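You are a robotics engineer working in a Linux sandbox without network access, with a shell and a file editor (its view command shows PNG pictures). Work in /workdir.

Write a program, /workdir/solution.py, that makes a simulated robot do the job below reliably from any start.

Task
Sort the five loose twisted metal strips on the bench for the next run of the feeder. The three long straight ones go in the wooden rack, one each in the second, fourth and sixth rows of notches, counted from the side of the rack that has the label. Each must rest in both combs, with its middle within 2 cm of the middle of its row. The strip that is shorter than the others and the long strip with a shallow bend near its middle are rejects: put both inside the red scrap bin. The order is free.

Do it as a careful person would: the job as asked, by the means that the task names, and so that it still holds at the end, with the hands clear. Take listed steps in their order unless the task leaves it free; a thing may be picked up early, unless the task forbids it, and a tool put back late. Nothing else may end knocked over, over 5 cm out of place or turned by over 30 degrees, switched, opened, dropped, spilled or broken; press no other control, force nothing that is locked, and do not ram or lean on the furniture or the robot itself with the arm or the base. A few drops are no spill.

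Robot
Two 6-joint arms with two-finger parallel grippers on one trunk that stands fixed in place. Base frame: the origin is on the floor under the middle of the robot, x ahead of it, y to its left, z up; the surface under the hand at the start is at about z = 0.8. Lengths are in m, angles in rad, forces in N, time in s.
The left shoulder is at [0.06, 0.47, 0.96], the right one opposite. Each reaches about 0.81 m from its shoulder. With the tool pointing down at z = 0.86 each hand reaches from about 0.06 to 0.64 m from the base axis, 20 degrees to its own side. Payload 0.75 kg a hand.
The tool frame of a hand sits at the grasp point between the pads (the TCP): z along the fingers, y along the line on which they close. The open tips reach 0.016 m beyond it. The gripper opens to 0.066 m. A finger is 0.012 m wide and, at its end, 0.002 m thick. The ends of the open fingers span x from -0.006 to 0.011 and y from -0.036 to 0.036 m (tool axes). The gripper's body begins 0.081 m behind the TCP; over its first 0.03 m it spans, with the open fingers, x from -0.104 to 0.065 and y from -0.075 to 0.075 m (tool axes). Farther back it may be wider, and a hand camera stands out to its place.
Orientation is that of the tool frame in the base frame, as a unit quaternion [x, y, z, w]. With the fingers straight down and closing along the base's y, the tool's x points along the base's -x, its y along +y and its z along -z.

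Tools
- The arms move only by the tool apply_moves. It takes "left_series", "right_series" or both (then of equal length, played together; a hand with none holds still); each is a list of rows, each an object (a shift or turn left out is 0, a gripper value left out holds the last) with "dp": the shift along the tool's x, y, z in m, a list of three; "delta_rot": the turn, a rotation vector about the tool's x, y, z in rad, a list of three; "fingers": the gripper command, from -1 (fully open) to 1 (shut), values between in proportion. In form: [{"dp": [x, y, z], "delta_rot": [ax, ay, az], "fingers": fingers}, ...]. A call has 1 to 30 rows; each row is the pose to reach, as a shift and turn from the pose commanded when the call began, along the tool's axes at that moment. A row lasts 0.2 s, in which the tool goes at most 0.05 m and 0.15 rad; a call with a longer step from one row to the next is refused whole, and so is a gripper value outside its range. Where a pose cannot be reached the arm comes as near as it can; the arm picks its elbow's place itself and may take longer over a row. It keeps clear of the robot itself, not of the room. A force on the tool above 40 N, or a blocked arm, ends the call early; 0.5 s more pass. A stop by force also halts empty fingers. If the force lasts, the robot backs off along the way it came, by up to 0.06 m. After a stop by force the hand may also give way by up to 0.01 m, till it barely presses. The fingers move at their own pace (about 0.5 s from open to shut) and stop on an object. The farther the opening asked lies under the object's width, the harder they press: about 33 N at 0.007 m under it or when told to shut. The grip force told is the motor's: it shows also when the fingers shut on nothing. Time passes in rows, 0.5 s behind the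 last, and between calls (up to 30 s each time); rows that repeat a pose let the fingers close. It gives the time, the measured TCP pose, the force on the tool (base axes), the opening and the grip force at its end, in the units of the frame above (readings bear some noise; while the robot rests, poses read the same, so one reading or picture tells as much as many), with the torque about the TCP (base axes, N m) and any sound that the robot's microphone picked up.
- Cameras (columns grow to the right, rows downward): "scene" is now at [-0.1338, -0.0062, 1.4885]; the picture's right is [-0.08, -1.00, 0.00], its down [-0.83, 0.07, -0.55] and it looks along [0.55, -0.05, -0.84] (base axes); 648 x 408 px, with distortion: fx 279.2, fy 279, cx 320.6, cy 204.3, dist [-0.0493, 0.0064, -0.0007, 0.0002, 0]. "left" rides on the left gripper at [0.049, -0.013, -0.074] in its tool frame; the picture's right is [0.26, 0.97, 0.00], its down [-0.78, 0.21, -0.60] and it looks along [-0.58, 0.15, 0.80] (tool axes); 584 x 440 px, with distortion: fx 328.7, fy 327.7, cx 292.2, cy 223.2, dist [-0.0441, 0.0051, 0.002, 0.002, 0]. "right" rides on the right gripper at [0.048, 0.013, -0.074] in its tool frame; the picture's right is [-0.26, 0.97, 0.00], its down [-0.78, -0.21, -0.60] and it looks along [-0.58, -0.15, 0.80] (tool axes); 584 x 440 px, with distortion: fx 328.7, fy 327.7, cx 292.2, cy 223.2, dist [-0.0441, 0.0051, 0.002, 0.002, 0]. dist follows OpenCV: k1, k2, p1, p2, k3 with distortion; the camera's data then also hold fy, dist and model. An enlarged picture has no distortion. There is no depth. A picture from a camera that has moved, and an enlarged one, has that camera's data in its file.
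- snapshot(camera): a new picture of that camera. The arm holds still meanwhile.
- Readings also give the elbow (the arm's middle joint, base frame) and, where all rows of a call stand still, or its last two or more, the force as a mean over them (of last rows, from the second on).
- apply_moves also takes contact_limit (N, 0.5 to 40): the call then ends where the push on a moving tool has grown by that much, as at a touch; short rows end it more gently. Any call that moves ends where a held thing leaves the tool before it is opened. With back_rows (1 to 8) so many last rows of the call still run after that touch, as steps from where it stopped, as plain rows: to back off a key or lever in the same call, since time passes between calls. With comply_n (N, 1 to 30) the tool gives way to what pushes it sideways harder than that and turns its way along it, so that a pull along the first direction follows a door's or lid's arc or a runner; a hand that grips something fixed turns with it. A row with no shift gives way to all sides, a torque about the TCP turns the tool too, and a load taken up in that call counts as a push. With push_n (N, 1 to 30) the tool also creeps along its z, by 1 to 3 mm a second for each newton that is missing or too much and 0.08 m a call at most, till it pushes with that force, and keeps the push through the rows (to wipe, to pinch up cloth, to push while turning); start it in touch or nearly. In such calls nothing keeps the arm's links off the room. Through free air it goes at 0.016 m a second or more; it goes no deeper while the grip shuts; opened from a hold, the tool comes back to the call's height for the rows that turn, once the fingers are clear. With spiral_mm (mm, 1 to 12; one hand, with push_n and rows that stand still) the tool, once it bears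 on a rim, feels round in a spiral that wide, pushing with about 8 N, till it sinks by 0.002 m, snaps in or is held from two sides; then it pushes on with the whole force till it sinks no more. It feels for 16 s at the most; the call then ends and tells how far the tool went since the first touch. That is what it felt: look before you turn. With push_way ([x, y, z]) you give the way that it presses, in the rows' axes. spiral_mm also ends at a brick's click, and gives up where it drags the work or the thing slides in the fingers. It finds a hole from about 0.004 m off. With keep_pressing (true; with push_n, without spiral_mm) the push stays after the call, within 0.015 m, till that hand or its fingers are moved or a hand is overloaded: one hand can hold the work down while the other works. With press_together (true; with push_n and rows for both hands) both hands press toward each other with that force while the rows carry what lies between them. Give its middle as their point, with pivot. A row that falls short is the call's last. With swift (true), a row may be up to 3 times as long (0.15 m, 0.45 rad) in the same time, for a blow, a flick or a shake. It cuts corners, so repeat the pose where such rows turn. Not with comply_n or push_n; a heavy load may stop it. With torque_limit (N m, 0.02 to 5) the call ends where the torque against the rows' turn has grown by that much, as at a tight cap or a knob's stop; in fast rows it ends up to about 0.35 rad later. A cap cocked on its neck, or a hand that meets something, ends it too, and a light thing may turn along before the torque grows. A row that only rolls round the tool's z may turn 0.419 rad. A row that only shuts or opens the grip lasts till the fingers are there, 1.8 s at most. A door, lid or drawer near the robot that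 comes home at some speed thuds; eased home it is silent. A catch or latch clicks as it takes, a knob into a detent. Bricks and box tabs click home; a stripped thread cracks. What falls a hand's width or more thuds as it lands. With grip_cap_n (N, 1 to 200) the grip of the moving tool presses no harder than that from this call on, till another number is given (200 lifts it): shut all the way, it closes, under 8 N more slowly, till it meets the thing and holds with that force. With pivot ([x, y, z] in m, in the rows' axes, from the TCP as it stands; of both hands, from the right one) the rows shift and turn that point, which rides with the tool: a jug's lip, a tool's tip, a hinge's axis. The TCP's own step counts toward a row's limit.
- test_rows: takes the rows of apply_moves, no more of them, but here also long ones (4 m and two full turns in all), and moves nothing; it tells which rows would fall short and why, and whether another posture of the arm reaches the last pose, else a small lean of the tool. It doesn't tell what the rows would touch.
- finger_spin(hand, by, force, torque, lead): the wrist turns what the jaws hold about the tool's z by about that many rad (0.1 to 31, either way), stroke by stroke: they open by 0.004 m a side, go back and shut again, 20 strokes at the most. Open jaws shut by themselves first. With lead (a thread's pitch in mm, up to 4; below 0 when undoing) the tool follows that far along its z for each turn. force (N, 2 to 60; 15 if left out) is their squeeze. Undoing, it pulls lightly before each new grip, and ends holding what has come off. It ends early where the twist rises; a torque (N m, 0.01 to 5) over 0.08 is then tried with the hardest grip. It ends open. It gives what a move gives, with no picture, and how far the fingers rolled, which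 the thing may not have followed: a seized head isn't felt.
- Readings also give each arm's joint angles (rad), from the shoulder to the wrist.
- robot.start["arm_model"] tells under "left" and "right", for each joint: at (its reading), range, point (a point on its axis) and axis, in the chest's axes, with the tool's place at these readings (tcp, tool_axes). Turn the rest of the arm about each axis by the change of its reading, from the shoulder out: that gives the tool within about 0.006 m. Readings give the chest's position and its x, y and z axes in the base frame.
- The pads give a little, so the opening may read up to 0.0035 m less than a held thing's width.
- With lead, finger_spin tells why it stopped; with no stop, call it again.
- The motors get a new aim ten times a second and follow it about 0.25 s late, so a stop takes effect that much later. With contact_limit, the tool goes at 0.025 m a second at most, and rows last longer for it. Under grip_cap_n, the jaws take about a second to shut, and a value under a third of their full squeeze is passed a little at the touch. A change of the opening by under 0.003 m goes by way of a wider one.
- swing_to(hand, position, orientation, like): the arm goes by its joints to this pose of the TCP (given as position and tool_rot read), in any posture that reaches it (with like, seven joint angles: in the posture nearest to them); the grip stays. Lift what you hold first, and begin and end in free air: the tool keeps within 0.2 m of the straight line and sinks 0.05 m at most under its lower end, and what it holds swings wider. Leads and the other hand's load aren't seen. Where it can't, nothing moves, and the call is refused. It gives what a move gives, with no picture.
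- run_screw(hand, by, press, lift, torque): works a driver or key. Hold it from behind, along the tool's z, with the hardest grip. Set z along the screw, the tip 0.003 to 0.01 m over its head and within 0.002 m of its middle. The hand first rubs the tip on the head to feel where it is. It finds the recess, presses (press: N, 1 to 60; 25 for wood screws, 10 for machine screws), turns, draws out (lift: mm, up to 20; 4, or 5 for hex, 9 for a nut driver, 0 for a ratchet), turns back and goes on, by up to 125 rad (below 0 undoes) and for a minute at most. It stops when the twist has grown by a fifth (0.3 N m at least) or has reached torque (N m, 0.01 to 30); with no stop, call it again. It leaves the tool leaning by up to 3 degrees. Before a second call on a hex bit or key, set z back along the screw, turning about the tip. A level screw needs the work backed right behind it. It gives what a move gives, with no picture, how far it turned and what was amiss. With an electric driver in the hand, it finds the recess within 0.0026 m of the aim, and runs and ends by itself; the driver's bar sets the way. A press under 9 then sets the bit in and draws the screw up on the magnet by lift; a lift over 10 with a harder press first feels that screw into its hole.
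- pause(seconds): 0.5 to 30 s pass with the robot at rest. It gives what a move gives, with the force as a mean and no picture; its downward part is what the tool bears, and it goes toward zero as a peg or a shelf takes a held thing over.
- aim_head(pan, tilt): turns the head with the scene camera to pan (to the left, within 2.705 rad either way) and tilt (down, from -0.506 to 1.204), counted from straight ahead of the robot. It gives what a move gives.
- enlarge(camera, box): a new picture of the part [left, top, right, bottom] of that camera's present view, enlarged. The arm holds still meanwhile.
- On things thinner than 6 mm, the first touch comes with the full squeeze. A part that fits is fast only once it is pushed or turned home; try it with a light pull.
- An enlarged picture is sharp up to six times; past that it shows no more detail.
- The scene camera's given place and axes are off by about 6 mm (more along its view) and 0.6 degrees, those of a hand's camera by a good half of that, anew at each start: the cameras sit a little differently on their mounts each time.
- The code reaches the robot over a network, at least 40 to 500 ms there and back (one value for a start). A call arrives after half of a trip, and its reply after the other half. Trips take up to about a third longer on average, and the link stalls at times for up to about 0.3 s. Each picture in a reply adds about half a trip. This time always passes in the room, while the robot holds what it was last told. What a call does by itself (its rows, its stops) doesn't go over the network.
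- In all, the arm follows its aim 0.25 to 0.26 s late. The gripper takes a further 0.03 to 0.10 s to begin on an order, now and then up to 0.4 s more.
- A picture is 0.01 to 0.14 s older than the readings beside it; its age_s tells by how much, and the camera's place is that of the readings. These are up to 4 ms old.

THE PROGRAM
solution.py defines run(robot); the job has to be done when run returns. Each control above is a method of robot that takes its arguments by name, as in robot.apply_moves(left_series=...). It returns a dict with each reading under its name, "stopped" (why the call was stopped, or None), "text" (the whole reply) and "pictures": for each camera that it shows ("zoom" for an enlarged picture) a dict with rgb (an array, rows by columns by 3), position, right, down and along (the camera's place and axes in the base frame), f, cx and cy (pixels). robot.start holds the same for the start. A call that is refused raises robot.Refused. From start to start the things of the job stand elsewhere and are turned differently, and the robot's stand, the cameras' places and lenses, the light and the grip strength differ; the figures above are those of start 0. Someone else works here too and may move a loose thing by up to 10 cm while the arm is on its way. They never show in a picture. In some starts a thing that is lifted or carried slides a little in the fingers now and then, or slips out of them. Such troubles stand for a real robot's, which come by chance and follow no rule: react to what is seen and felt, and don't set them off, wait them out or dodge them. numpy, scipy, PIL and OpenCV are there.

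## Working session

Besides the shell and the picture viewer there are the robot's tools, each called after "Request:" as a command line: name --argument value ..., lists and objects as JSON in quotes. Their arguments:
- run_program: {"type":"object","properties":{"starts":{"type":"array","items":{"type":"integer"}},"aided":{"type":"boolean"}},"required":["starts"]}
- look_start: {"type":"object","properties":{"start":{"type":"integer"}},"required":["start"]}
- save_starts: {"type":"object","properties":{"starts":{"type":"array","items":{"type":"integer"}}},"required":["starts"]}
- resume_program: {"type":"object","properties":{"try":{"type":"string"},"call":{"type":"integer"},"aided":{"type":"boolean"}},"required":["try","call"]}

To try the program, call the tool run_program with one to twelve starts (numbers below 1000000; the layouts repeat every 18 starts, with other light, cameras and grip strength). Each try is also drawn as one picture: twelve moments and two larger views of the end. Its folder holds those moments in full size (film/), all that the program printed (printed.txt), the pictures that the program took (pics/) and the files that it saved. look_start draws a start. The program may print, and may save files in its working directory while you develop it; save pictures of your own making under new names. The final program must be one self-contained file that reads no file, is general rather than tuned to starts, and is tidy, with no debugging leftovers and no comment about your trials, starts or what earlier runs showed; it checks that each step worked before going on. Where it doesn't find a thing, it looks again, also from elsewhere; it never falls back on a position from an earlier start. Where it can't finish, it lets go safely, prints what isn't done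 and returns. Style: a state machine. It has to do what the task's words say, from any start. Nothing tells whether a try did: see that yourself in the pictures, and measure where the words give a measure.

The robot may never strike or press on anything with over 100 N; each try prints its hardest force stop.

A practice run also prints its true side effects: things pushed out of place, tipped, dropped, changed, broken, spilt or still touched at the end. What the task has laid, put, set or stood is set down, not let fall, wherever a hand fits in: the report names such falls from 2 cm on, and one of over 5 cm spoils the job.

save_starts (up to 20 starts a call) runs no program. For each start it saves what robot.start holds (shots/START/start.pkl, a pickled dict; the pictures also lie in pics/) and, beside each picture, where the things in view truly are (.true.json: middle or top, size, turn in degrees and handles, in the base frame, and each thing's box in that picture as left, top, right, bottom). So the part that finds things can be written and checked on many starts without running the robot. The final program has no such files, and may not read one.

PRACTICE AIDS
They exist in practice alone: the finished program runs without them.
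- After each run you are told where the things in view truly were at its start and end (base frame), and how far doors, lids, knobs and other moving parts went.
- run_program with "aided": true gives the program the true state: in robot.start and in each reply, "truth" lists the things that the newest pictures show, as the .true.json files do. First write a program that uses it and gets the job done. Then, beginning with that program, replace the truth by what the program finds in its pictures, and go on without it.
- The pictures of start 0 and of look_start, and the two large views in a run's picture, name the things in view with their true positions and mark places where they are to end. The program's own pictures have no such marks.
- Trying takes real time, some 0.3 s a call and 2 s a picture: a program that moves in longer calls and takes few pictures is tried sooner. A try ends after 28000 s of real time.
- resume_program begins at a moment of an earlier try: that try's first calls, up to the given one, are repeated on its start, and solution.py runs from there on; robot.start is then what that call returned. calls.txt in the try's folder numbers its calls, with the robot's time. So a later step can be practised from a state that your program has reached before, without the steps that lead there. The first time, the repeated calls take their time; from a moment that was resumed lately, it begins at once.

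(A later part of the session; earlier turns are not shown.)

```bash
cd /workdir && cat src/h_cell.py src/g_planner.py
```

```text
# ---------------------------------------------------------------- the bench as the robot knows it

class Cell:
    """The arms, the cameras and what they have shown."""

    TILES = [corners((0.29, 0.31, 0.02), (0.44, y, BENCH_Z + 0.02)) for y in (-0.33, 0.12)]

    def __init__(self, robot):
        self.robot = robot
        self.right, self.left = self.arms = [Arm(robot, hand) for hand in ("right", "left")]
        self.scene = self.head = self.calibration = self.rack = self.bin = self.feeder = None
        self.tints, self.sighted = {}, {}
        self.loose, self.racked, self.binned = [], {}, []

    @property
    def strips(self):
        return [*self.loose, *self.racked.values(), *self.binned]

    @property
    def missing(self):
        return max(sum(KINDS.values()) - len(self.strips), 0)

    def things(self, without=()):
        return [thing for thing in (self.rack, self.bin, self.feeder, *self.strips) if thing and thing not in without]

    def planner(self, arm, without=()):
        return Planner(arm, self.things(without))

    def travel(self, arm, pose, speed=0.04, load=None):
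        """Go to a pose over the things between. The feeder is too high for that: the poses themselves keep off it."""
        arm.follow(self.planner(arm, [self.feeder]).way(pose, load), speed)

    def park(self, arm, load=None):
        pose = frame((0.30, arm.shoulder[1], 1.15), rot(Y * np.pi))
        if arm.miss(pose) > 0.05:
            self.travel(arm, pose, load=load)
            arm.lag = arm.LAG.copy()
        if load is None and arm.opening < FULL_OPENING - 0.005:
            arm.grip(FULL_OPENING)

    def withdraw(self, arm, opening):
        """Open a little and draw the fingers back along themselves, or straight up out of the bin."""
        arm.grip(opening)
        tool = arm.tool()
        arm.move(shifted(tool, Z * BinGoal.hover) if self.bin.surrounds(tool[:3, 3]) else backed(tool, 0.045))

    # Pictures

    def view(self, viewer, picture):
        """A picture with the robot masked out. A camera's first one gives the colour of the bench."""
        view = View(picture, viewer.camera(), self.tints.get(viewer, (0, 0)))
        for arm in self.arms:
            for part in arm.hulls(own_camera=arm is viewer):
                view.cover(part, 4)
        if viewer not in self.tints:
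            pixels = view.pixels(bench_grid(BENCH_Z, 0.01, (0.22, 0.45), (-0.55, 0.5)))
            pixels = pixels[view.sees(pixels)]
            self.tints[viewer] = [np.median(sample(view.tint[..., k], pixels)) for k in (0, 1)]
            return self.view(viewer, picture)
        return view

    def hand_view(self, arm):
        picture = self.robot.snapshot(camera=arm.hand)["pictures"][arm.hand]
        arm.sync(picture)
        return self.view(arm, picture)

    def scene_view(self, points):
        """An enlarged picture of some points from the scene camera."""
        whole = View(self.scene, self.head.camera())
        pixels = np.clip(whole.pixels(points), 20, (whole.width - 20, whole.height - 20))
        box = np.r_[pixels.min(0) - 10, pixels.max(0) + 10].astype(int).tolist()
        return self.view(self.head, self.robot.enlarge(camera="scene", box=box)["pictures"]["zoom"])

    def tiles(self):
        """Pictures of the rack's and of the bin's side of the bench."""
        return [self.scene_view(tile) for tile in self.TILES]

    # Rack, bin and feeder

    def begin(self, pan, tilt):
        """Aim the head and begin a new calibration, with no fixture and no strip known."""
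        self.robot.aim_head(pan=pan, tilt=tilt)
        self.scene = self.robot.snapshot(camera="scene")["pictures"]["scene"]
        self.head, self.calibration = Head(self.scene), Calibration()
        for viewer in (self.head, *self.arms):
            self.calibration.add(viewer)
        self.sighted, self.loose, self.racked, self.binned = {}, [], {}, []

    def learn(self, viewer, view, fixture):
        """Calibrate by a fixture in a picture; tells whether it was where it might be."""
        fit = self.calibration.look(viewer, view, fixture)
        if fit:
            self.calibration.learn(viewer, view, fixture, fit)
        return fit is not None

    def find_fixture(self, kind, view):
        fixture = kind.find(view)
        if fixture:
            self.calibration.add(fixture)
        if not (fixture and self.learn(self.head, view, fixture)):
            raise Setback(f"the {kind.__name__.lower()} is not in sight")
        if kind is Rack and fixture.print_share(view, 1) > fixture.print_share(view, -1):
            fixture = Rack(fixture.place + [0, 0, np.pi])
            self.calibration.add(fixture)
            self.learn(self.head, view, fixture)
        return fixture

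    def find_feeder(self):
        self.feeder = Feeder.find(self.view(self.head, self.scene))

    def calibrate(self, arm, fixture, distances, height):
        """Fit the camera's mount by the fingertips, then the arm by views of a fixture; tells whether it worked."""
        view, edges = self.hand_view(arm), fingertip_edges(arm.opening)
        view.covered[:] = False
        outline = Outline(view, -view.light / 60, view.covered, lambda x: view.pixels(edges, nudge(arm.mount, x)))
        fit = Fit(outline, np.diag(arm.ERROR_SPREAD[12:] ** 2), 3000)
        if fit.share > 0.6:
            self.calibration.learn_mount(arm, fit)
        good = 0
        for pose in self.planner(arm).vantages(fixture.pose[:3, 3], distances, height, 7):
            self.travel(arm, pose)
            good += self.learn(arm, self.hand_view(arm), fixture)
        self.park(arm)
        return good >= 4

    def track(self, fixture, view, least=0.0):
        """Follow a fixture that has gone farther than least; tells how far it went, or None if it is out of sight."""
        place = fixture.sighted(view)
        if place is None:
            return None
        change = place - self.sighted.get(fixture, fixture.place)
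        way = np.linalg.norm(change[:2]) + 0.15 * abs(change[2])
        if way > least:
            before, riders = fixture.pose, [strip for strip in self.strips if fixture.surrounds(strip.middle)]
            fixture.place = fixture.place + change * (fixture in self.sighted)
            self.sighted[fixture] = place
            for strip in riders:
                strip.pose = fixture.pose @ invert(before) @ strip.pose
        return way

    # Strips

    def forget(self, strip):
        self.loose, self.binned = ([other for other in group if other is not strip]
                                   for group in (self.loose, self.binned))
        self.racked = {row: other for row, other in self.racked.items() if other is not strip}

    def file(self, strip):
        """Count a strip that was seen from near by as racked, binned or loose."""
        row = self.rack.row_of(strip)
        if row:
            self.racked[row] = strip
        else:
            (self.binned if self.bin.holds(strip) else self.loose).append(strip)

    def review(self, views):
        """Forget the strips that are in plain sight but no longer where they were."""
        for strip in (*self.loose, *self.racked.values()):
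            if strip.in_sight(views) > 0.6:
                now, s = strip.fitted(views, Strip.STILL), strip.stations()
                slide = np.linalg.norm(now.with_ends(views, 0.1).middle - now.middle)
                if (now.match(views) < Strip.LEAST_MATCH or slide > 0.025
                        or np.linalg.norm(now.rims(s) - strip.rims(s), axis=2).max() > 0.005):
                    self.forget(strip)

    def discover(self, views, height, xs=WORK_X, ys=WORK_Y):
        """Those of the missing strips that the first of the views shows at about a height."""
        found, duds = [], []
        if not self.missing:
            return found
        views, relief = [view.without(self.strips) for view in views], Relief(self.things())
        for piece in sightings(views[0], height, xs, ys):
            if len(found) == self.missing or len(duds) == 15:
                break
            if piece.in_sight(views[:1]) < 0.5 or any(dud.distance(piece) < 0.006 for dud in duds):
                continue
            strip = identify(piece, views, relief)
            if strip:
                found.append(strip)
                views, relief = [view.without([strip]) for view in views], Relief(self.things() + found)
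            else:
                duds.append(piece)
        return found

    def sweep(self, arm, points, heights, count):
        """Look for missing strips around some points with a hand's camera, from up to count poses."""
        xs, ys = np.column_stack([points.min(0) - 0.08, points.max(0) + 0.08])[:2]
        for lookout in self.planner(arm).lookouts(points, count):
            if self.missing:
                self.travel(arm, lookout)
                view = self.hand_view(arm)
                for height in heights:
                    for strip in self.discover([view], BENCH_Z + height, xs, ys):
                        self.file(strip)
        self.park(arm)


# ---------------------------------------------------------------- planning

def excess(value, free, scale):
    """A cost that is nil up to free, and one at scale beyond it."""
    return np.maximum((value - free) / scale, 0) ** 2


class Relief:
    """A map of how high the things on the bench stand."""

    STEP, ORIGIN, SHAPE = 0.002, np.array([-0.1, -0.9]), np.array([550, 850])

    def __init__(self, things):
        self.maps = {0: np.full(self.SHAPE, BENCH_Z, np.float32)}
        for thing in things:
            tops = thing.tops()
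            np.maximum.at(self.maps[0].ravel(), self.cells(tops), tops[:, 2])

    def cells(self, points):
        index = np.clip(((points[..., :2] - self.ORIGIN) / self.STEP).astype(np.int32), 0, self.SHAPE - 1)
        return index[..., 0] * self.SHAPE[1] + index[..., 1]

    def depth(self, points, margins):
        """For each margin: how far each point lies under the highest thing within that margin of it."""
        cells, sizes = self.cells(points), [round(margin / self.STEP) for margin in margins]
        for size in set(sizes) - set(self.maps):
            self.maps[size] = cv2.dilate(self.maps[0], disc(2 * size + 1))
        return np.array([self.maps[size].ravel()[cells] - points[..., 2] for size in sizes])


class RowGoal:
    """A row of the rack.

    A goal has the height to come in at, the opening for letting go, by how much the strip may be
    let go too high, and how much of the planned room the hand uses up at the end. Its poses() gives
    poses for a strip, what they cost, and the points, riding with the strip, that must stay clear.
    """

    hover, opening, give, sink = 0.030, 0.015, 0.0005, 0

    def __init__(self, rack, row):
        self.fixture, self.row = rack, row

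    def poses(self, strip):
        along, roll = options(np.linspace(-0.009, 0.009, 7), np.arange(-0.8, 0.81, 0.1))
        seat = Rack.seat(self.row)
        poses = self.fixture.pose @ frames(seat[0], along, seat[2], self.fixture.heading(strip), roll)
        return poses, excess(abs(along), 0, 0.005) + excess(abs(roll), 0, 0.8), strip.axis([-0.15, 0.15])


class BinGoal:
    """Anywhere along the bin, as near its floor as the hand can get."""

    hover, opening, give, sink = BIN_TOP + 0.015, 0.026, 0.006, 0.003

    def __init__(self, scrap_bin):
        self.fixture = scrap_bin

    def poses(self, strip):
        spare = BIN_HALF[1] - strip.length / 2 - 0.020
        aside, along, roll = options(np.arange(-0.06, 0.061, 0.004), (-spare, 0, spare), np.arange(-0.7, 0.71, 0.1))
        poses = self.fixture.pose @ frames(aside, along, BIN_WALL + STRIP_RADIUS + 0.003,
                                           self.fixture.heading(strip), roll)
        return poses, excess(abs(roll), 0, 0.8), strip.axis(strip.stations(spare=0.005))


class BenchGoal:
    """An open spot on the bench, from which the strip is easy to take up again."""

    hover, opening, give, sink, fixture = 0.040, 0.015, 0.002, 0.001, None

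    @staticmethod
    def poses(strip):
        x, y, roll = options(np.arange(0.25, 0.46, 0.02), np.arange(-0.36, 0.17, 0.04), np.arange(-0.6, 0.61, 0.2))
        poses = frames(x, y, BENCH_Z + STRIP_RADIUS + 0.002, np.copysign(np.pi / 2, strip.pose[1, 0]), roll)
        wanted = -0.30 if strip.kind == "straight" else 0.12
        costs = excess(abs(x - 0.33), 0, 0.06) + excess(abs(y - wanted), 0, 0.06) + excess(abs(roll), 0, 0.8)
        room = [side * aside * strip.level[:3, 1] + Z * up
                for side in (-1, 1) for aside, up in ((0.01, 0.005), (0.05, 0.06))]
        return poses, costs, (strip.axis(strip.stations(0.016))[:, None] + room).reshape(-1, 3)


class Planner:
    """Finds grasps, ways, views and poses for letting go, for one arm among some things."""

    OPENING, PINCH, PINCH_HEIGHT, MOST_COST = 0.026, 0.014, 0.003, 150
    MARGINS, MARGIN_COSTS = np.array([0.016, 0.012, 0.008, 0.006, 0.004]), np.array([0, 1, 4, 9, 25])

    def __init__(self, arm, things):
        self.arm, self.relief = arm, Relief(things)

    def limb(self, tools):
        """The wrists and elbows that go with tool poses, with the elbow up."""
        wrists = tools[:, :3, 3] - WRIST_LENGTH * tools[:, :3, 2]
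        line = wrists - self.arm.shoulder
        span = np.linalg.norm(line, axis=1, keepdims=True)
        along = (span ** 2 + UPPER_ARM ** 2 - FOREARM ** 2) / (2 * span)
        up = unit(np.cross(np.cross(line, Z), line)) * np.sqrt(np.maximum(UPPER_ARM ** 2 - along ** 2, 0))
        return wrists, self.arm.shoulder + unit(line) * along + up

    def strain(self, tools):
        """The cost of poses that stretch the arm, or bring its wrist near a limit or straight."""
        wrists, elbows = self.limb(tools)
        span = np.linalg.norm(wrists - self.arm.shoulder, axis=1)
        forearm, fingers = unit(wrists - elbows), tools[:, :3, 2]
        hinge = unit(np.cross(forearm, fingers))
        bend, twist, roll = np.arccos(np.clip([(forearm * fingers).sum(1),
                                               (hinge * unit(np.cross(Z, wrists - self.arm.shoulder))).sum(1),
                                               (hinge * tools[:, :3, 1]).sum(1)], -1, 1))
        return (excess(span, 0.50, 0.04) + excess(span, 0.565, 0.003) + excess(span, 0.17, -0.005)
                + excess(bend, 0.55, -0.05) + excess(bend, 1.85, 0.03) + excess(twist, 0.9, 0.08)
                + excess(roll, 2.4, 0.06) + excess(roll, 0, 4))

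    def lifts(self, tools, opening, margins, load=None):
        """For each margin: how far each pose must rise to keep it. Fingers and load may rest on things."""
        margins = np.array(margins)
        wrists, elbows = self.limb(tools)
        forearm = wrists[:, None] + np.linspace(0, 0.6, 10)[:, None] * (elbows - wrists)[:, None]
        fingers = np.vstack([finger_points(side, opening) for side in (-1, 1)])
        needs = [self.relief.depth(carry(tools, BODY), margins).max(2) + margins[:, None],
                 self.relief.depth(forearm - Z * FOREARM_RADIUS, margins + FOREARM_RADIUS).max(2) + margins[:, None],
                 self.relief.depth(carry(tools, fingers), margins - 0.003).max(2)]
        if load is not None:
            needs.append(self.relief.depth(carry(tools, load) - Z * STRIP_RADIUS, margins + 0.006).max(2))
        return np.maximum(np.max(needs, axis=0), 0)

    def eased(self, tools, opening, give, load=None):
        """The poses, raised where more room is worth it, and what room and rise cost."""
        lifts = self.lifts(tools, opening, self.MARGINS, load)
        costs = self.MARGIN_COSTS[:, None] + excess(lifts, 0, give) + excess(lifts, 0.036, 0.0005)
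        best = costs.argmin(0), np.arange(len(tools))
        return frames(z=lifts[best]) @ tools, costs[best]

    def grasps(self, strip, bias):
        """Tool poses that pinch the tape where it lies flat against the pads, cheapest first, with their costs.

        Pads that reach only part of the way down the tape meet it askew, so the hand is turned to suit.
        bias(tools) is a further cost.
        """
        rolls = np.arange(-0.6, 0.61, 0.075)
        flip, turn, pitch, roll = options((0, np.pi), range(-3, 5), np.arange(-0.75, 0.76, 0.25), rolls)
        flat = (np.pi / 2 + roll - strip.level_phase) / TWIST
        station = flat % HALF_TWIST + (turn - 1) * HALF_TWIST
        places = strip.axis(station)
        under = -self.relief.depth(places, [0])[0]
        corner = 0.005 * np.abs(np.sin(pitch)) + (self.PINCH / 2 + 0.002) * np.abs(np.sin(roll))
        overlap = np.clip((under - 0.002 - corner) / np.cos(pitch) / np.cos(roll), -0.005, 0.010)
        askew = TWIST * np.maximum(STRIP_RADIUS - 0.001 - overlap, 0) / 2
        tools = (strip.level @ frames(yaw=strip.slant(station), roll=roll + np.pi)
                 @ frames(yaw=flip + askew, pitch=pitch) @ frames(-PAD_X, 0, overlap - TIP_Z))
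        tools[:, :3, 3] += places - strip.middle
        tools, costs = self.eased(tools, self.OPENING, 0.0005)
        costs += (self.strain(tools) + self.strain(frames(z=0.08) @ tools) / 2 + excess(abs(pitch), 0, 0.2)
                  + excess(abs(station), 0, 0.025) + excess(abs(station), strip.length / 2 - 0.04, 0.002)
                  + excess(overlap, 0.0075, -0.0012) + excess(abs(roll), 0, 0.5) + bias(tools))
        best = costs.reshape(-1, len(rolls)).argmin(1) + np.arange(0, len(costs), len(rolls))
        best = best[np.argsort(costs[best])]
        return list(zip(tools[best], costs[best]))

    def release(self, strip, tool, goal, bound=MOST_COST):
        """The best pose for letting go of a strip that the tool holds like this, and its cost; or None."""
        poses, costs, load = goal.poses(strip)
        tools = poses @ invert(strip.level) @ tool
        costs = costs + (self.strain(tools) + self.strain(frames(z=goal.hover) @ tools)) / 2
        tools, costs = tools[costs < bound], costs[costs < bound]
        if not len(tools):
            return None
        tools, more = self.eased(tools, goal.opening, goal.give, carry(invert(tool), load))
        best = np.argmin(costs + more)
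        return (tools[best], (costs + more)[best]) if (costs + more)[best] < bound else None

    def grasp(self, strip, goal, bias):
        """The best grasp for taking a strip to a goal, or None."""
        best, bound = None, self.MOST_COST
        for tool, cost in self.grasps(strip, bias):
            release = self.release(strip, tool, goal, bound - cost - 0.5)
            if release:
                best, bound = tool, cost + release[1]
        return best

    def way(self, pose, load=None):
        """Motor angles that lead up, across and down to a pose, as low as the things allow."""
        arm, here = self.arm, self.arm.tool()
        level = min(here[2, 3], pose[2, 3])
        for _ in range(12):
            start, end = (shifted(low, Z * max(level - low[2, 3], 0)) for low in (here, pose))
            rise, top = arm.straight(arm.q, start), arm.posture(end)
            descent = None if top is None else arm.straight(top, pose)
            if not (rise and descent):
                break
            across = np.linspace(rise[-1], top, 30)
            lowered = frames(z=-0.012) @ np.array([arm.tool(q) for q in across])
            lift = self.lifts(lowered, arm.opening, [0.014], load).max()
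            if not lift:
                return [*rise, *across, *descent]
            level += lift + 0.004
        raise Setback(f"the {arm.hand} arm has no clear way")

    def facing(self, target, distances, aims, height, margin):
        """Tool poses, clear of everything, whose camera has a target by the tangents aims above its middle."""
        low, high = np.transpose([(1.2, 5.1), (-0.7, 0.7), (-0.7, 0.7), distances, aims])
        yaw, roll, pitch, distance, aim = np.random.default_rng(0).uniform(low, high, (4000, 5)).T
        tools = frames(yaw=yaw, roll=roll + np.pi, pitch=pitch)
        cameras = tools @ self.arm.mount
        sight = unit(cameras[:, :3, 2] - aim[:, None] * cameras[:, :3, 1])
        tools[:, :3, 3] = target - distance[:, None] * sight - cameras[:, :3, 3]
        tools = tools[self.strain(tools) < 3]
        hand = carry(tools, np.vstack([BODY, Z * TIP_Z]))
        return tools[(hand[..., 2].min(1) > height) & (hand[..., 0].max(1) < max(HAND_LIMIT_X, target[0] + 0.02))
                     & (self.lifts(tools, FULL_OPENING, [margin])[0] == 0)]

    def vantages(self, target, distances, height, count):
        """Well spread poses for looking at a target, in a good order for going round them."""
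        tools = self.facing(target, distances, (0.35, 0.35), height, 0.07)
        postures = [q for q in map(self.arm.posture, tools[:50]) if q is not None]
        chosen = sorted(postures, key=lambda q: np.linalg.norm(q - self.arm.q))[:1]
        while len(chosen) < min(count, len(postures)):
            chosen.append(max(postures, key=lambda q: np.linalg.norm(q - np.array(chosen), axis=1).min()))
        tour = [self.arm.q]
        while chosen:
            tour.append(chosen.pop(np.argmin([np.linalg.norm(q - tour[-1]) for q in chosen])))
        return [self.arm.tool(q) for q in tour[1:]]

    def lookouts(self, points, count):
        """A few different poses from which the hand's camera sees the most of some points, from high up."""
        tools = self.facing(points.mean(0), (0.2, 0.42), (0.05, 0.5), 0.92, 0.044)
        cameras = tools @ self.arm.mount
        rays = cameras[:, None, :3, 3] - points
        right, down, along = np.moveaxis(-rays @ cameras[:, :3, :3], -1, 0)
        past_fingers = (down < -0.3 * along) | (np.abs(right) < 0.25 * along)
        framed = (np.abs(right) < 0.8 * along) & (np.abs(down) < 0.62 * along) & past_fingers
        lines = points + np.multiply.outer(np.arange(0.03, 0.25, 0.008), unit(rays))
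        clear = self.relief.depth(lines, [0.004])[0].max(0) < 0
        costs = (-20 * (framed & clear).mean(1) + 5 * np.linalg.norm(rays.mean(1), axis=1)
                 + 4 * np.abs(unit(rays.mean(1))[:, 0]) + self.strain(tools) / 5)
        chosen = []
        for tool in tools[np.argsort(costs)]:
            apart = all(np.linalg.norm(gap(tool, other)[:3]) > 0.06 for other in chosen)
            if len(chosen) < count and apart and self.arm.posture(tool) is not None:
                chosen.append(tool)
        return chosen
```

```bash
cd /workdir && cat src/e_arm.py src/f_calibration.py
```

```text
# ---------------------------------------------------------------- arms

class Setback(Exception):
    """A step did not work."""


class Arm:
    """One arm: its true kinematics, and moves that make up for the friction in its joints.

    errors holds the joints' zero errors (6), a nudge to the arm's foot (6) and a
    nudge to the camera on its mount (6).
    """

    ERROR_SPREAD = np.r_[[0.03] * 3, [0.06] * 3, 0.008, 0.008, 0.004, [0.003] * 3, [0.005] * 3, [0.006] * 3]
    LAG = np.radians([[-0.15, -1.8, -0.5, -0.2, -0.3, -0.25], [0.15, 0.4, 0.5, 0.2, 0.3, 0.25]])

    def __init__(self, robot, hand):
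        self.robot, self.hand = robot, hand
        model = robot.start["arm_model"][hand]
        chest = np.array(robot.start["chest position"])
        self.used = np.linalg.norm(model["axis"], axis=1) > 0.5
        self.home = np.array(model["at"])[self.used]
        self.limits = np.array(model["range"])[self.used]
        self.pivots = np.array(model["point"])[self.used] + chest
        self.axes = unit(np.array(model["axis"])[self.used])
        self.shoulder = self.pivots[1]
        self.home_tool = frame(model["tcp"] + chest, square(np.array(model["tool_axes"]).T))
        self.mount = invert(self.home_tool) @ camera_pose(robot.start["pictures"][hand])
        self.errors = np.zeros(18)
        self.lag = self.LAG.copy()
        self.heading = np.zeros(6, int)
        self.command, self.stopped, self.shut = None, False, False
        self.read(robot.start)

    def read(self, reply):
        self.reply = reply
        self.q = np.array(reply[self.hand + "_joint angles"])[self.used]
        self.opening = reply[self.hand + "_gripper_width"]

    def sync(self, picture):
        """Take the motor angles from the stated pose of the hand's camera, which is finer and fresher."""
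        q = self.solve(camera_pose(picture) @ invert(self.mount), errors=np.zeros(18))
        self.q = self.q if q is None else q

    @property
    def holds(self):
        return self.shut and 0.0018 < self.opening < 0.021

    def chain(self, q):
        """By the arm's model alone: the tool's pose and the joints' axes and pivots."""
        turn, shift, axes, pivots = np.eye(3), np.zeros(3), [], []
        for axis, pivot, angle in zip(self.axes, self.pivots, q - self.home):
            axes.append(turn @ axis)
            pivots.append(turn @ pivot + shift)
            turn = turn @ rot(axis * angle)
            shift = pivots[-1] - turn @ pivot
        return frame(shift, turn) @ self.home_tool, np.array(axes), np.array(pivots)

    def foot(self, errors):
        return nudge(frame(self.shoulder), errors[6:12]) @ frame(-self.shoulder)

    def tool(self, q=None, errors=None):
        errors = self.errors if errors is None else errors
        return self.foot(errors) @ self.chain((self.q if q is None else q) + errors[:6])[0]

    def camera(self, q=None, errors=None):
        errors = self.errors if errors is None else errors
        return self.tool(q, errors) @ nudge(self.mount, errors[12:])

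    def hulls(self, own_camera):
        """Convex sets of points that together cover the arm in a picture."""
        fingers = [finger_points(side, self.opening, 0.06 if own_camera else 0.09) for side in (-1, 1)]
        if own_camera:
            return [carry(self.tool(), np.vstack([points, points + (-0.04, 0.1 * side, 0)]))
                    for side, points in zip((-1, 1), fingers)]
        joints = carry(self.foot(self.errors), self.chain(self.q + self.errors[:6])[2][[1, 2, 4]])
        links = [corners(FOREARM_RADIUS, joint) for joint in joints]
        return ([carry(self.tool(), part) for part in fingers + BODY_PARTS]
                + [np.vstack(pair) for pair in itertools.pairwise(links)])

    def solve(self, pose, seed=None, errors=None):
        """The motor angles, near the seed, that truly put the tool at a pose; None if there are none."""
        errors = self.errors if errors is None else errors
        goal = invert(self.foot(errors)) @ pose
        q = (self.q if seed is None else seed).copy()
        weights = np.array([1, 1, 1, 0.2, 0.2, 0.2])
        for _ in range(30):
            tool, axes, pivots = self.chain(q + errors[:6])
            miss = gap(tool, goal) * weights
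            if np.linalg.norm(miss) < 2e-5:
                return q
            slopes = np.vstack([np.cross(axes, tool[:3, 3] - pivots).T, axes.T]) * weights[:, None]
            step = slopes.T @ np.linalg.solve(slopes @ slopes.T + 1e-5 * np.eye(6), miss)
            q = np.clip(q + step / max(1, np.abs(step).max() / 0.5), self.limits[:, 0] + 0.04, self.limits[:, 1] - 0.04)
        return None

    def stretch(self, pose):
        """How far the wrist is from the shoulder with the tool at a pose."""
        return np.linalg.norm(carry(pose, -Z * WRIST_LENGTH) - self.shoulder)

    def posture(self, pose):
        """The motor angles for a pose with the elbow up, the wrist bent down and room to spare; else None."""
        if not 0.14 < self.stretch(pose) < 0.595:
            return None
        turn = np.arctan2(*(carry(pose, -Z * WRIST_LENGTH) - self.shoulder)[1::-1])
        seed = np.array([turn * self.axes[0, 2], 0.5, 1.2, 0, 1.3, 0])
        tool, axes, _ = self.chain(seed)
        across = pose[:3, 0] - axes[5] * (pose[:3, 0] @ axes[5])
        seed[5] = np.clip(np.arctan2(np.cross(tool[:3, 0], across) @ axes[5], tool[:3, 0] @ across), -2.9, 2.9)
        q = self.solve(pose, seed)
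        spare = q is not None and np.all((q > self.limits[:, 0] + 0.1) & (q < self.limits[:, 1] - 0.1))
        return q if spare and q[4] > 0.3 and abs(q[3]) < 1.4 else None

    def straight(self, start, pose):
        """Motor angles along the straight way from the angles start to a pose; None if there is none."""
        begin = self.tool(start)
        change = gap(begin, pose)
        count = int(max(np.linalg.norm(change[:3]) / 0.02, np.linalg.norm(change[3:]) / 0.12)) + 1
        path = [start]
        for k in range(1, count + 1):
            q = self.solve(nudge(begin, change * k / count), path[-1])
                return None
            path.append(q)
        return path

    def drive(self, q):
        """The pose to command so that the joints, going the way they go, come to rest at q."""
        return self.chain(q + self.lag[self.heading, range(6)] * self.load(q))[0]

    def load(self, q):
        """The shoulder's friction grows with the reach."""
        reach = np.linalg.norm((self.chain(q)[2][4] - self.shoulder)[:2])
        return np.array([1, (0.17 + reach) / 0.6, 1, 1, 1, 1])

    def anchor(self):
        """Command a known pose, since rows count from the last command."""
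        self.heading = np.array([1, 0, 1, 1, 1, 1])
        pose = self.drive(self.q)
        self.read(self.robot.swing_to(hand=self.hand, position=pose[:3, 3].tolist(),
                                      orientation=Rotation.from_matrix(pose[:3, :3]).as_quat().tolist(),
                                      like=self.reply[self.hand + "_joint angles"]))
        self.command = pose

    def back_off(self):
        """After a stop: rise a little from wherever the last command is."""
        self.command, self.stopped = self.chain(self.q)[0], False
        self.play([shifted(self.command, Z * 0.015), shifted(self.command, Z * 0.03)])
        self.command = None

    def play(self, poses, **grip):
        """Command a series of poses, one to a row, with rows put in where a step is too long."""
        series = [self.command]
        for pose in poses:
            begin = series[-1]
            change = gap(begin, pose)
            count = int(max(np.linalg.norm(change[:3]) / 0.045, np.linalg.norm(change[3:]) / 0.14)) + 1
            series += [nudge(begin, change * k / count) for k in range(1, count + 1)]
        for first in range(1, len(series), 22):
            part = series[first:first + 22]
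            local = [invert(self.command) @ pose for pose in part]
            rows = [{"dp": pose[:3, 3].tolist(), "delta_rot": rotvec(pose[:3, :3]).tolist(), **grip} for pose in local]
            self.read(self.robot.apply_moves(**{self.hand + "_series": rows}))
            self.command = frame(part[-1][:3, 3], square(part[-1][:3, :3]))
            if self.reply["stopped"]:
                self.command, self.stopped = None, True
                raise Setback(f"the {self.hand} arm stopped: {self.reply['stopped']}")

    def follow(self, path, speed=0.03, learn=True):
        """Go along a path of motor angles, at up to speed metres a row, easing in and out."""
        if self.command is None:
            self.anchor()
        path = np.array(path)
        steps = np.array([gap(a, b) for a, b in itertools.pairwise(self.tool(q) for q in path)])
        lengths = np.maximum(np.linalg.norm(steps[:, :3], axis=1), 0.25 * np.linalg.norm(steps[:, 3:], axis=1))
        gone = np.r_[0, np.cumsum(lengths + 1e-9)]
        marks = [gone[-1]]
        while marks[0] > 0:
            room = min(marks[0], gone[-1] - marks[0])
            marks.insert(0, max(0, marks[0] - min(speed, 0.003 + 0.9 * room)))
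        stops = np.column_stack([np.interp(marks, gone, angles) for angles in path.T])
        poses, turned_at, driven = [], stops[0], np.zeros(6, bool)
        for q in stops[1:]:
            moving = np.abs(q - turned_at) > 0.001
            self.heading = np.where(moving, q > turned_at, self.heading)
            turned_at, driven = np.where(moving, q, turned_at), driven | moving
            poses.append(self.drive(q))
        self.play(poses + poses[-1:])
        if learn:
            short = np.clip((path[-1] - self.q) / self.load(self.q), -0.01, 0.01) * driven
            self.lag[self.heading, range(6)] += 0.8 * short
            self.lag = np.clip(self.lag, self.LAG - 0.02, self.LAG + 0.02)

    def move(self, pose, speed=0.012, learn=True):
        path = self.straight(self.q, pose)
        if path is None:
            raise Setback(f"the {self.hand} arm cannot reach a pose")
        self.follow(path, speed, learn)

    def land(self, pose):
        """Come down slowly to a pose at which the load may touch things, and make up for falling short."""
        self.move(pose, 0.005, learn=False)
        short = self.tool()[2, 3] - pose[2, 3]
        if short > 0.001:
            self.play([shifted(self.command, -Z * min(short, 0.004))] * 2)

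    def miss(self, pose):
        """How far the tool, or a point a hand's length from it, is from where a pose has it."""
        change = gap(self.tool(), pose)
        return np.linalg.norm(change[:3]) + 0.1 * np.linalg.norm(change[3:])

    def settle(self, pose, tolerance=0.0015):
        for _ in range(6):
            if self.miss(pose) < tolerance:
                return
            self.move(pose)

    def grip(self, opening):
        if self.command is None:
            self.anchor()
        self.shut = opening == 0
        self.play([self.command] * 4, fingers=float(np.clip(1 - 2 * opening / FULL_OPENING, -1, 1)))


def camera_pose(picture):
    return frame(picture["position"], square(np.column_stack([picture["right"], picture["down"], picture["along"]])))


# ---------------------------------------------------------------- calibration

class Head:
    """The scene camera, with a nudge to its stated pose as its errors."""

    ERROR_SPREAD = np.r_[[0.008] * 3, [0.011] * 3]
    hand = "scene"

    def __init__(self, picture):
        self.stated, self.errors, self.q = camera_pose(picture), np.zeros(6), None

    def camera(self, q=None, errors=None):
        return nudge(self.stated, self.errors if errors is None else errors)


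class Calibration:
    """Solves together for the errors of the arms and cameras and for the places of rack and bin.

    Each observation is a function of some of these unknowns that should be zero,
    with the information that weighs it.
    """

    READING_NOISE = np.diag(np.r_[[0.0005] * 3, [0.0015] * 3] ** 2)

    def __init__(self):
        self.blocks, self.observations = {}, []
        self.values, self.first, self.spread = np.zeros(0), np.zeros(0), np.zeros(0)
        self.covariance = np.zeros((0, 0))

    def add(self, thing):
        values, spread = ((thing.place, (0.02, 0.02, 0.07)) if isinstance(thing, Fixture)
                          else (thing.errors, thing.ERROR_SPREAD))
        self.blocks[thing] = np.arange(len(values)) + len(self.values)
        self.values, self.first = np.r_[self.values, values], np.r_[self.first, values]
        self.spread = np.r_[self.spread, spread]
        self.covariance = np.pad(self.covariance, (0, len(values)))
        self.covariance[self.blocks[thing], self.blocks[thing]] = np.square(spread)

    def relation(self, viewer, fixture, seen_from):
        """The unknowns involved, and by how much they put the camera off seen_from, a pose in the fixture's axes."""
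        q, axes = viewer.q, fixture.pose

        def miss(values):
            return gap(axes @ seen_from, axes @ invert(standing(values[-3:])) @ viewer.camera(q, values[:-3]))

        return np.r_[self.blocks[viewer], self.blocks[fixture]], miss

    def look(self, viewer, view, fixture):
        """Fit a nudge to the camera by a fixture in its picture, as large as the present doubts allow; or None."""
        index, miss = self.relation(viewer, fixture, invert(fixture.pose) @ view.pose)
        slopes = jacobian(miss, self.values[index])[1]
        doubt = slopes @ self.covariance[np.ix_(index, index)] @ slopes.T + 4 * self.READING_NOISE
        return fixture.fit(view, lambda x: nudge(view.pose, x), doubt, 5000)

    def learn(self, viewer, view, fixture, fit):
        """Take in where a fit saw a fixture."""
        information = fit.information / 4
        if viewer.q is not None:
            information = information @ np.linalg.inv(np.eye(6) + self.READING_NOISE @ information)
        seen_from = invert(fixture.pose) @ nudge(view.pose, fit.x)
        self.observations.append((*self.relation(viewer, fixture, seen_from), information))
        self.solve()
        view.pose = viewer.camera()

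    def learn_mount(self, arm, fit):
        """Take in where a fit of the fingertips has the camera on its mount."""
        information = fit.information / 4
        information = information @ np.linalg.inv(np.eye(6) + self.READING_NOISE @ information)
        self.observations.append((self.blocks[arm][12:], lambda values: values - fit.x, information))
        self.solve()

    def solve(self):
        for _ in range(3):
            normal = np.diag(self.spread ** -2.0)
            pull = normal @ (self.first - self.values)
            for index, miss, information in self.observations:
                off, slopes = jacobian(miss, self.values[index])
                fresh = miss is self.observations[-1][1]
                trust = information / (1 if fresh else 1 + off @ information @ off / 30)
                normal[np.ix_(index, index)] += slopes.T @ trust @ slopes
                pull[index] -= slopes.T @ trust @ off
            self.covariance = np.linalg.inv(normal)
            step = self.covariance @ pull
            self.values = self.values + step
            if np.abs(step).max() < 0.002:
                break
        for thing, index in self.blocks.items():
            if isinstance(thing, Fixture):
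                thing.place = self.values[index]
            else:
                thing.errors = self.values[index]
```

```bash
cd /workdir && cat src/a_geometry.py src/b_vision.py
```

```text
"""Sort five twisted strips: three straight ones into the rack, two rejects into the bin.

The arms and cameras are first calibrated against the rack and the bin. A state
machine then surveys the bench, picks a strip, lays it down and checks the result,
until a survey shows that all is in place.
"""
import itertools
from functools import cached_property

import cv2
import numpy as np
from scipy.ndimage import map_coordinates
from scipy.spatial.transform import Rotation

BENCH_Z = 0.8
WORK_X, WORK_Y = (0.14, 0.76), (-0.66, 0.50)
HAND_LIMIT_X = 0.62

STRIP_RADIUS, HALF_TWIST, TAB, KNEE = 0.009, 0.040, 0.015, 0.030
LONG, SHORT = 0.32, 0.26
TWIST = -np.pi / HALF_TWIST

BOARD_HALF, BOARD_TOP = (0.095, 0.150), 0.008
COMB_Y, COMB_HALF, NOTCH_FLOOR, TOOTH_TOP = 0.100, 0.020, 0.024, 0.033
TOOTH_HALF, NOTCH_PITCH = 0.005, 0.030
LABEL_X, LABEL_HALF = -0.075, (0.0125, 0.050)
ROWS = (6, 4, 2)
KINDS = {"short": 1, "bent": 1, "straight": 3}

BIN_HALF, BIN_TOP, BIN_WALL = (0.080, 0.190), 0.125, 0.003
BIN_CORNER, BIN_FOOT = 0.010, 0.006

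TIP_Z, PAD_X, FULL_OPENING = 0.016, 0.004, 0.066
UPPER_ARM, FOREARM, WRIST_LENGTH, FOREARM_RADIUS = 0.306, 0.300, 0.200, 0.040
X, Y, Z = np.eye(3)


# ---------------------------------------------------------------- geometry

def rot(vector):
    return cv2.Rodrigues(np.asarray(vector, float))[0]


def rotvec(matrix):
    return Rotation.from_matrix(matrix).as_rotvec()


def unit(vector):
    return vector / (np.linalg.norm(vector, axis=-1, keepdims=True) + 1e-12)


def frame(origin=(0, 0, 0), axes=np.eye(3)):
    pose = np.eye(4)
    pose[:3, :3], pose[:3, 3] = axes, origin
    return pose


def frames(x=0, y=0, z=0, yaw=0, roll=0, pitch=0):
    """Many poses at once: shifted, then turned about their z, their x and their y."""
    values = np.column_stack(np.broadcast_arrays(x, y, z, yaw, roll, pitch))
    poses = np.tile(np.eye(4), (len(values), 1, 1))
    poses[:, :3, 3], poses[:, :3, :3] = values[:, :3], Rotation.from_euler("ZXY", values[:, 3:]).as_matrix()
    return poses


def square(axes):
    """The rotation nearest to three rounded axes (columns)."""
    left, _, right = np.linalg.svd(axes)
    return left @ right


def invert(pose):
    return frame(-pose[:3, :3].T @ pose[:3, 3], pose[:3, :3].T)


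def carry(pose, points):
    """Points given in a pose's axes, in its parent's; for many poses, one set of points to each."""
    origin = pose[:3, 3] if pose.ndim == 2 else pose[:, None, :3, 3]
    return np.asarray(points) @ np.swapaxes(pose[..., :3, :3], -1, -2) + origin


def nudge(pose, change):
    """Shift a pose, and turn it about its own origin, in its parent's axes."""
    return frame(pose[:3, 3] + change[:3], rot(change[3:6]) @ pose[:3, :3])


def shifted(pose, shift):
    return frame(pose[:3, 3] + shift, pose[:3, :3])


def backed(pose, way):
    """A tool pose, drawn back along its fingers."""
    return pose @ frame(-Z * way)


def gap(start, end):
    """The nudge that takes start to end."""
    return np.r_[end[:3, 3] - start[:3, 3], rotvec(end[:3, :3] @ start[:3, :3].T)]


def standing(place):
    """The pose of a thing that stands on the bench at (x, y, yaw)."""
    return frame((place[0], place[1], BENCH_Z), rot(Z * place[2]))


def grid(*axes):
    return np.stack(np.meshgrid(*axes, indexing="ij"), -1)


def options(*values):
    """Every combination of the values, as one array for each."""
    return grid(*values).reshape(-1, len(values)).T


def corners(half, middle=(0, 0, 0)):
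    return np.array(list(itertools.product((-1, 1), repeat=3))) * half + middle


def jacobian(function, at, step=1e-5):
    base = function(at)
    return base, np.stack([(function(at + step * e) - base) / step for e in np.eye(len(at))], -1)


# ---------------------------------------------------------------- pictures

def blur(image, sigma):
    return cv2.GaussianBlur(np.float32(image), (0, 0), sigma)


def disc(size):
    return cv2.getStructuringElement(cv2.MORPH_ELLIPSE, (size, size))


def grow(mask, size):
    return cv2.dilate(np.uint8(mask), disc(size)) > 0


def solid(mask, size):
    """The parts of a mask that are at least size pixels wide."""
    return cv2.morphologyEx(np.uint8(mask), cv2.MORPH_OPEN, disc(size)) > 0


def largest(mask):
    """The largest connected part of a mask."""
    labels = cv2.connectedComponents(np.uint8(mask))[1]
    return mask & (labels == np.bincount(labels[mask], minlength=1).argmax())


def sample(image, pixels):
    return map_coordinates(np.float32(image), [pixels[..., 1], pixels[..., 0]], order=1, mode="nearest")


class View:
    """A picture with its lens, its camera's pose and its colour channels."""

    def __init__(self, picture, pose, bench_tint=(0.0, 0.0)):
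        self.picture, self.rgb = picture, np.float32(picture["rgb"])
        self.height, self.width = self.rgb.shape[:2]
        self.focal = np.array([picture["f"], picture.get("fy", picture["f"])])
        self.centre = np.array([picture["cx"], picture["cy"]])
        self.dist = picture.get("dist", np.zeros(5))
        self.pose = pose
        self.bench_tint = np.float32(bench_tint)
        self.covered = np.zeros((self.height, self.width), bool)
        self.fields = {}

    def pixels(self, points, pose=None):
        local = carry(invert(self.pose if pose is None else pose), points)
        flat = np.clip(local[..., :2] / np.maximum(local[..., 2:], 1e-3), -2, 2)
        x, y = flat[..., 0], flat[..., 1]
        k1, k2, p1, p2, k3 = self.dist
        r2 = x * x + y * y
        radial = 1 + r2 * (k1 + r2 * (k2 + r2 * k3))
        bent = [x * radial + 2 * p1 * x * y + p2 * (r2 + 2 * x * x),
                y * radial + p1 * (r2 + 2 * y * y) + 2 * p2 * x * y]
        return np.stack(bent, -1) * self.focal + self.centre

    def shows(self, pixels, margin=3):
        return np.all((pixels > margin) & (pixels < np.array([self.width, self.height]) - 1 - margin), -1)

    def cover(self, points, margin):
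        """Mark the outline of a convex body as hiding what lies behind it."""
        if carry(invert(self.pose), points)[:, 2].min() < 0.002:
            return
        mask = np.zeros(self.covered.shape, np.uint8)
        cv2.fillConvexPoly(mask, cv2.convexHull(np.int32(self.pixels(points))), 1)
        self.covered |= grow(mask, 2 * margin + 1)

    def without(self, things):
        """A copy in which some things are masked out."""
        view = View(self.picture, self.pose, self.bench_tint)
        view.covered = self.covered.copy()
        for thing in things:
            for part in thing.hulls():
                view.cover(part, 3)
        return view

    def sees(self, pixels):
        index = np.clip(pixels, 0, (self.width - 1, self.height - 1)).astype(int)
        return self.shows(pixels) & ~self.covered[index[..., 1], index[..., 0]]

    @cached_property
    def edges(self):
        """Colour edges as vectors: of a strength from 0 to 1, at twice the angle of their direction."""
        logs = np.log(blur(self.rgb, 0.7) + 30)
        grey = logs.mean(2, keepdims=True)
        down, right = np.gradient(np.dstack([grey, 2 * (logs - grey)]), axis=(0, 1))
        size = np.sqrt((down ** 2 + right ** 2).sum(2))
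        twice = np.dstack([(down ** 2 - right ** 2).sum(2), -2 * (down * right).sum(2)])
        return twice * (~self.covered / ((size + 1e-6) * (size + 0.04)))[..., None]

    def agreement(self, pixels, directions, sigma=0.7):
        """How well the edges, blurred by about sigma, run in given directions at some pixels: -1 to 1."""
        level = round(2 * np.log2(max(sigma, 0.7)))
        if level not in self.fields:
            self.fields[level] = blur(self.edges, 2 ** (level / 2))
        found = cv2.remap(self.fields[level], np.float32(pixels), None, cv2.INTER_LINEAR)
        x, y = directions[..., 0], directions[..., 1]
        return (found[..., 0] * (x * x - y * y) + found[..., 1] * 2 * x * y) / (x * x + y * y + 1e-12)

    @cached_property
    def light(self):
        return blur(self.rgb @ np.float32([0.45, 0.35, 0.2]), 0.7)

    @cached_property
    def tint(self):
        """Log red/green and blue/green, counted from those of the bench."""
        logs = np.log(blur(self.rgb, 0.8) + 8)
        return logs[..., [0, 2]] - logs[..., [1]] - self.bench_tint

    @cached_property
    def red(self):
        return self.tint[..., 0] > 0.55

    @cached_property
    def green(self):
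        return (self.tint[..., 0] < -0.5) & (self.tint[..., 1] < 0.1)

    @cached_property
    def wood(self):
        return (self.tint[..., 1] < -0.13) & (self.tint[..., 0] > 0.05) & ~self.red

    @cached_property
    def dark(self):
        """Large dark, colourless areas: the robot and its stand."""
        return solid((self.rgb.max(2) < 0.36 * np.percentile(self.light, 90)) & ~self.red, 9)


# ---------------------------------------------------------------- fitting outlines

def edge(start, end, outward, step=0.005):
    """Samples of a straight edge: on it, a little along it and a little outside it."""
    start, end = np.array(start, float), np.array(end, float)
    count = max(2, round(np.linalg.norm(end - start) / step))
    points = start + np.outer((np.arange(count) + 0.5) / count, end - start)
    return np.stack([points, points + 1e-3 * unit(end - start), points + 1e-3 * unit(np.array(outward, float))])


def rectangle(middle, half):
    x, y = X * half[0], Y * half[1]
    return np.hstack([edge(middle + out - side, middle + out + side, out)
                      for out, side in ((x, y), (-x, y), (y, x), (-y, x))])


class Outline:
    """Edge samples of a model in one picture, whose image is brighter inside the model.

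    project(x) gives the samples' pixels for the model parameters x.
    """

    def __init__(self, view, image, blocked, project):
        self.view, self.project = view, project
        self.image, self.blocked = np.float32(image), np.float32(blocked | view.covered)

    def linearise(self, x):
        (on, along, out), slopes = jacobian(self.project, x)
        normal = unit((along - on)[:, ::-1] * [1, -1])
        normal *= np.sign(((out - on) * normal).sum(1))[:, None]
        return on, normal, slopes[0]

    def scores(self, x, changes):
        """How well the outline lies on blurred edges, for many changes of x."""
        on, normal, slopes = (part[::2] for part in self.linearise(x))
        spread = np.median(np.abs(np.einsum("nij,hj->hni", slopes, changes[:50])))
        soft = blur(self.image, float(np.clip(spread / 5, 1.2, 3.0)))
        field = np.dstack(np.gradient(soft)[::-1])
        field *= ((1 - self.blocked) / (np.linalg.norm(field, axis=2) + 0.04))[..., None]
        field = np.pad(field[1:-1, 1:-1], ((1, 1), (1, 1), (0, 0)))
        at = np.rint(on + np.einsum("nij,hj->hni", slopes, changes, optimize=True)).astype(int)
        at = np.clip(at, 0, [self.view.width - 1, self.view.height - 1])
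        return -(field[at[..., 1], at[..., 0]] * normal).sum((1, 2))

    def match(self, x, reach):
        """Per sample: the way to the nearest strong edge, its weight, whether it is in sight, slopes."""
        on, normal, slopes = self.linearise(x)
        steps = np.arange(-reach - 1.5, reach + 1.51, 0.5)
        line = on[:, None] + steps[:, None] * normal[:, None]
        profile = sample(self.image, line)
        drop = (profile[:, :-4] - profile[:, 4:]) * (sample(self.blocked, line)[:, 2:-2] < 0.01)
        before, here, after = drop[:, :-2], drop[:, 1:-1], drop[:, 2:]
        steps = steps[3:-3]
        peaks = np.where((here >= before) & (here > after) & (here > 0.1), here, 0)
        best = np.arange(len(on)), np.argmax(np.sqrt(peaks) * np.exp(-0.5 * (steps / reach) ** 2), 1)
        before, here, after = before[best], here[best], after[best]
        offset = steps[best[1]] + 0.25 * (before - after) / np.minimum(before - 2 * here + after, -1e-6)
        in_sight = self.view.shows(on) & (sample(self.blocked, on) < 0.01)
        weight = np.minimum(peaks[best] / 0.3, 1) * in_sight
        return np.where(weight > 0, offset, 0), weight, in_sight, np.einsum("ni,nij->nj", normal, slopes)


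class Fit:
    """The model parameters, zero beforehand with the given covariance, that best explain an outline."""

    def __init__(self, outline, covariance, guesses):
        self.outline, self.prior = outline, np.linalg.inv(covariance)
        size = len(covariance)
        changes = np.random.default_rng(0).normal(size=(guesses, size)) @ np.linalg.cholesky(covariance).T
        starts = [np.zeros(size), *changes[np.argsort(-outline.scores(np.zeros(size), changes))[:4]]]
        best = max((self.refine(x, (8, 6, 4, 3)) for x in starts), key=lambda result: result[1])
        self.x, self.support, self.in_sight, self.information = self.refine(best[0], (3, 3, 2, 2))
        self.share = self.support / max(self.in_sight, 1)

    def refine(self, x, reaches):
        for reach in reaches:
            offset, weight, in_sight, slopes = self.outline.match(x, reach)
            step = np.zeros(len(x))
            for _ in range(4):
                miss = offset - slopes @ step
                trust = weight / (1 + (miss / max(0.8, reach / 4)) ** 2)
                information = slopes.T @ (slopes * trust[:, None])
                step = np.linalg.solve(information + self.prior, slopes.T @ (trust * offset) - self.prior @ x)
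            x = x + step
        return x, trust.sum(), in_sight.sum(), information
```

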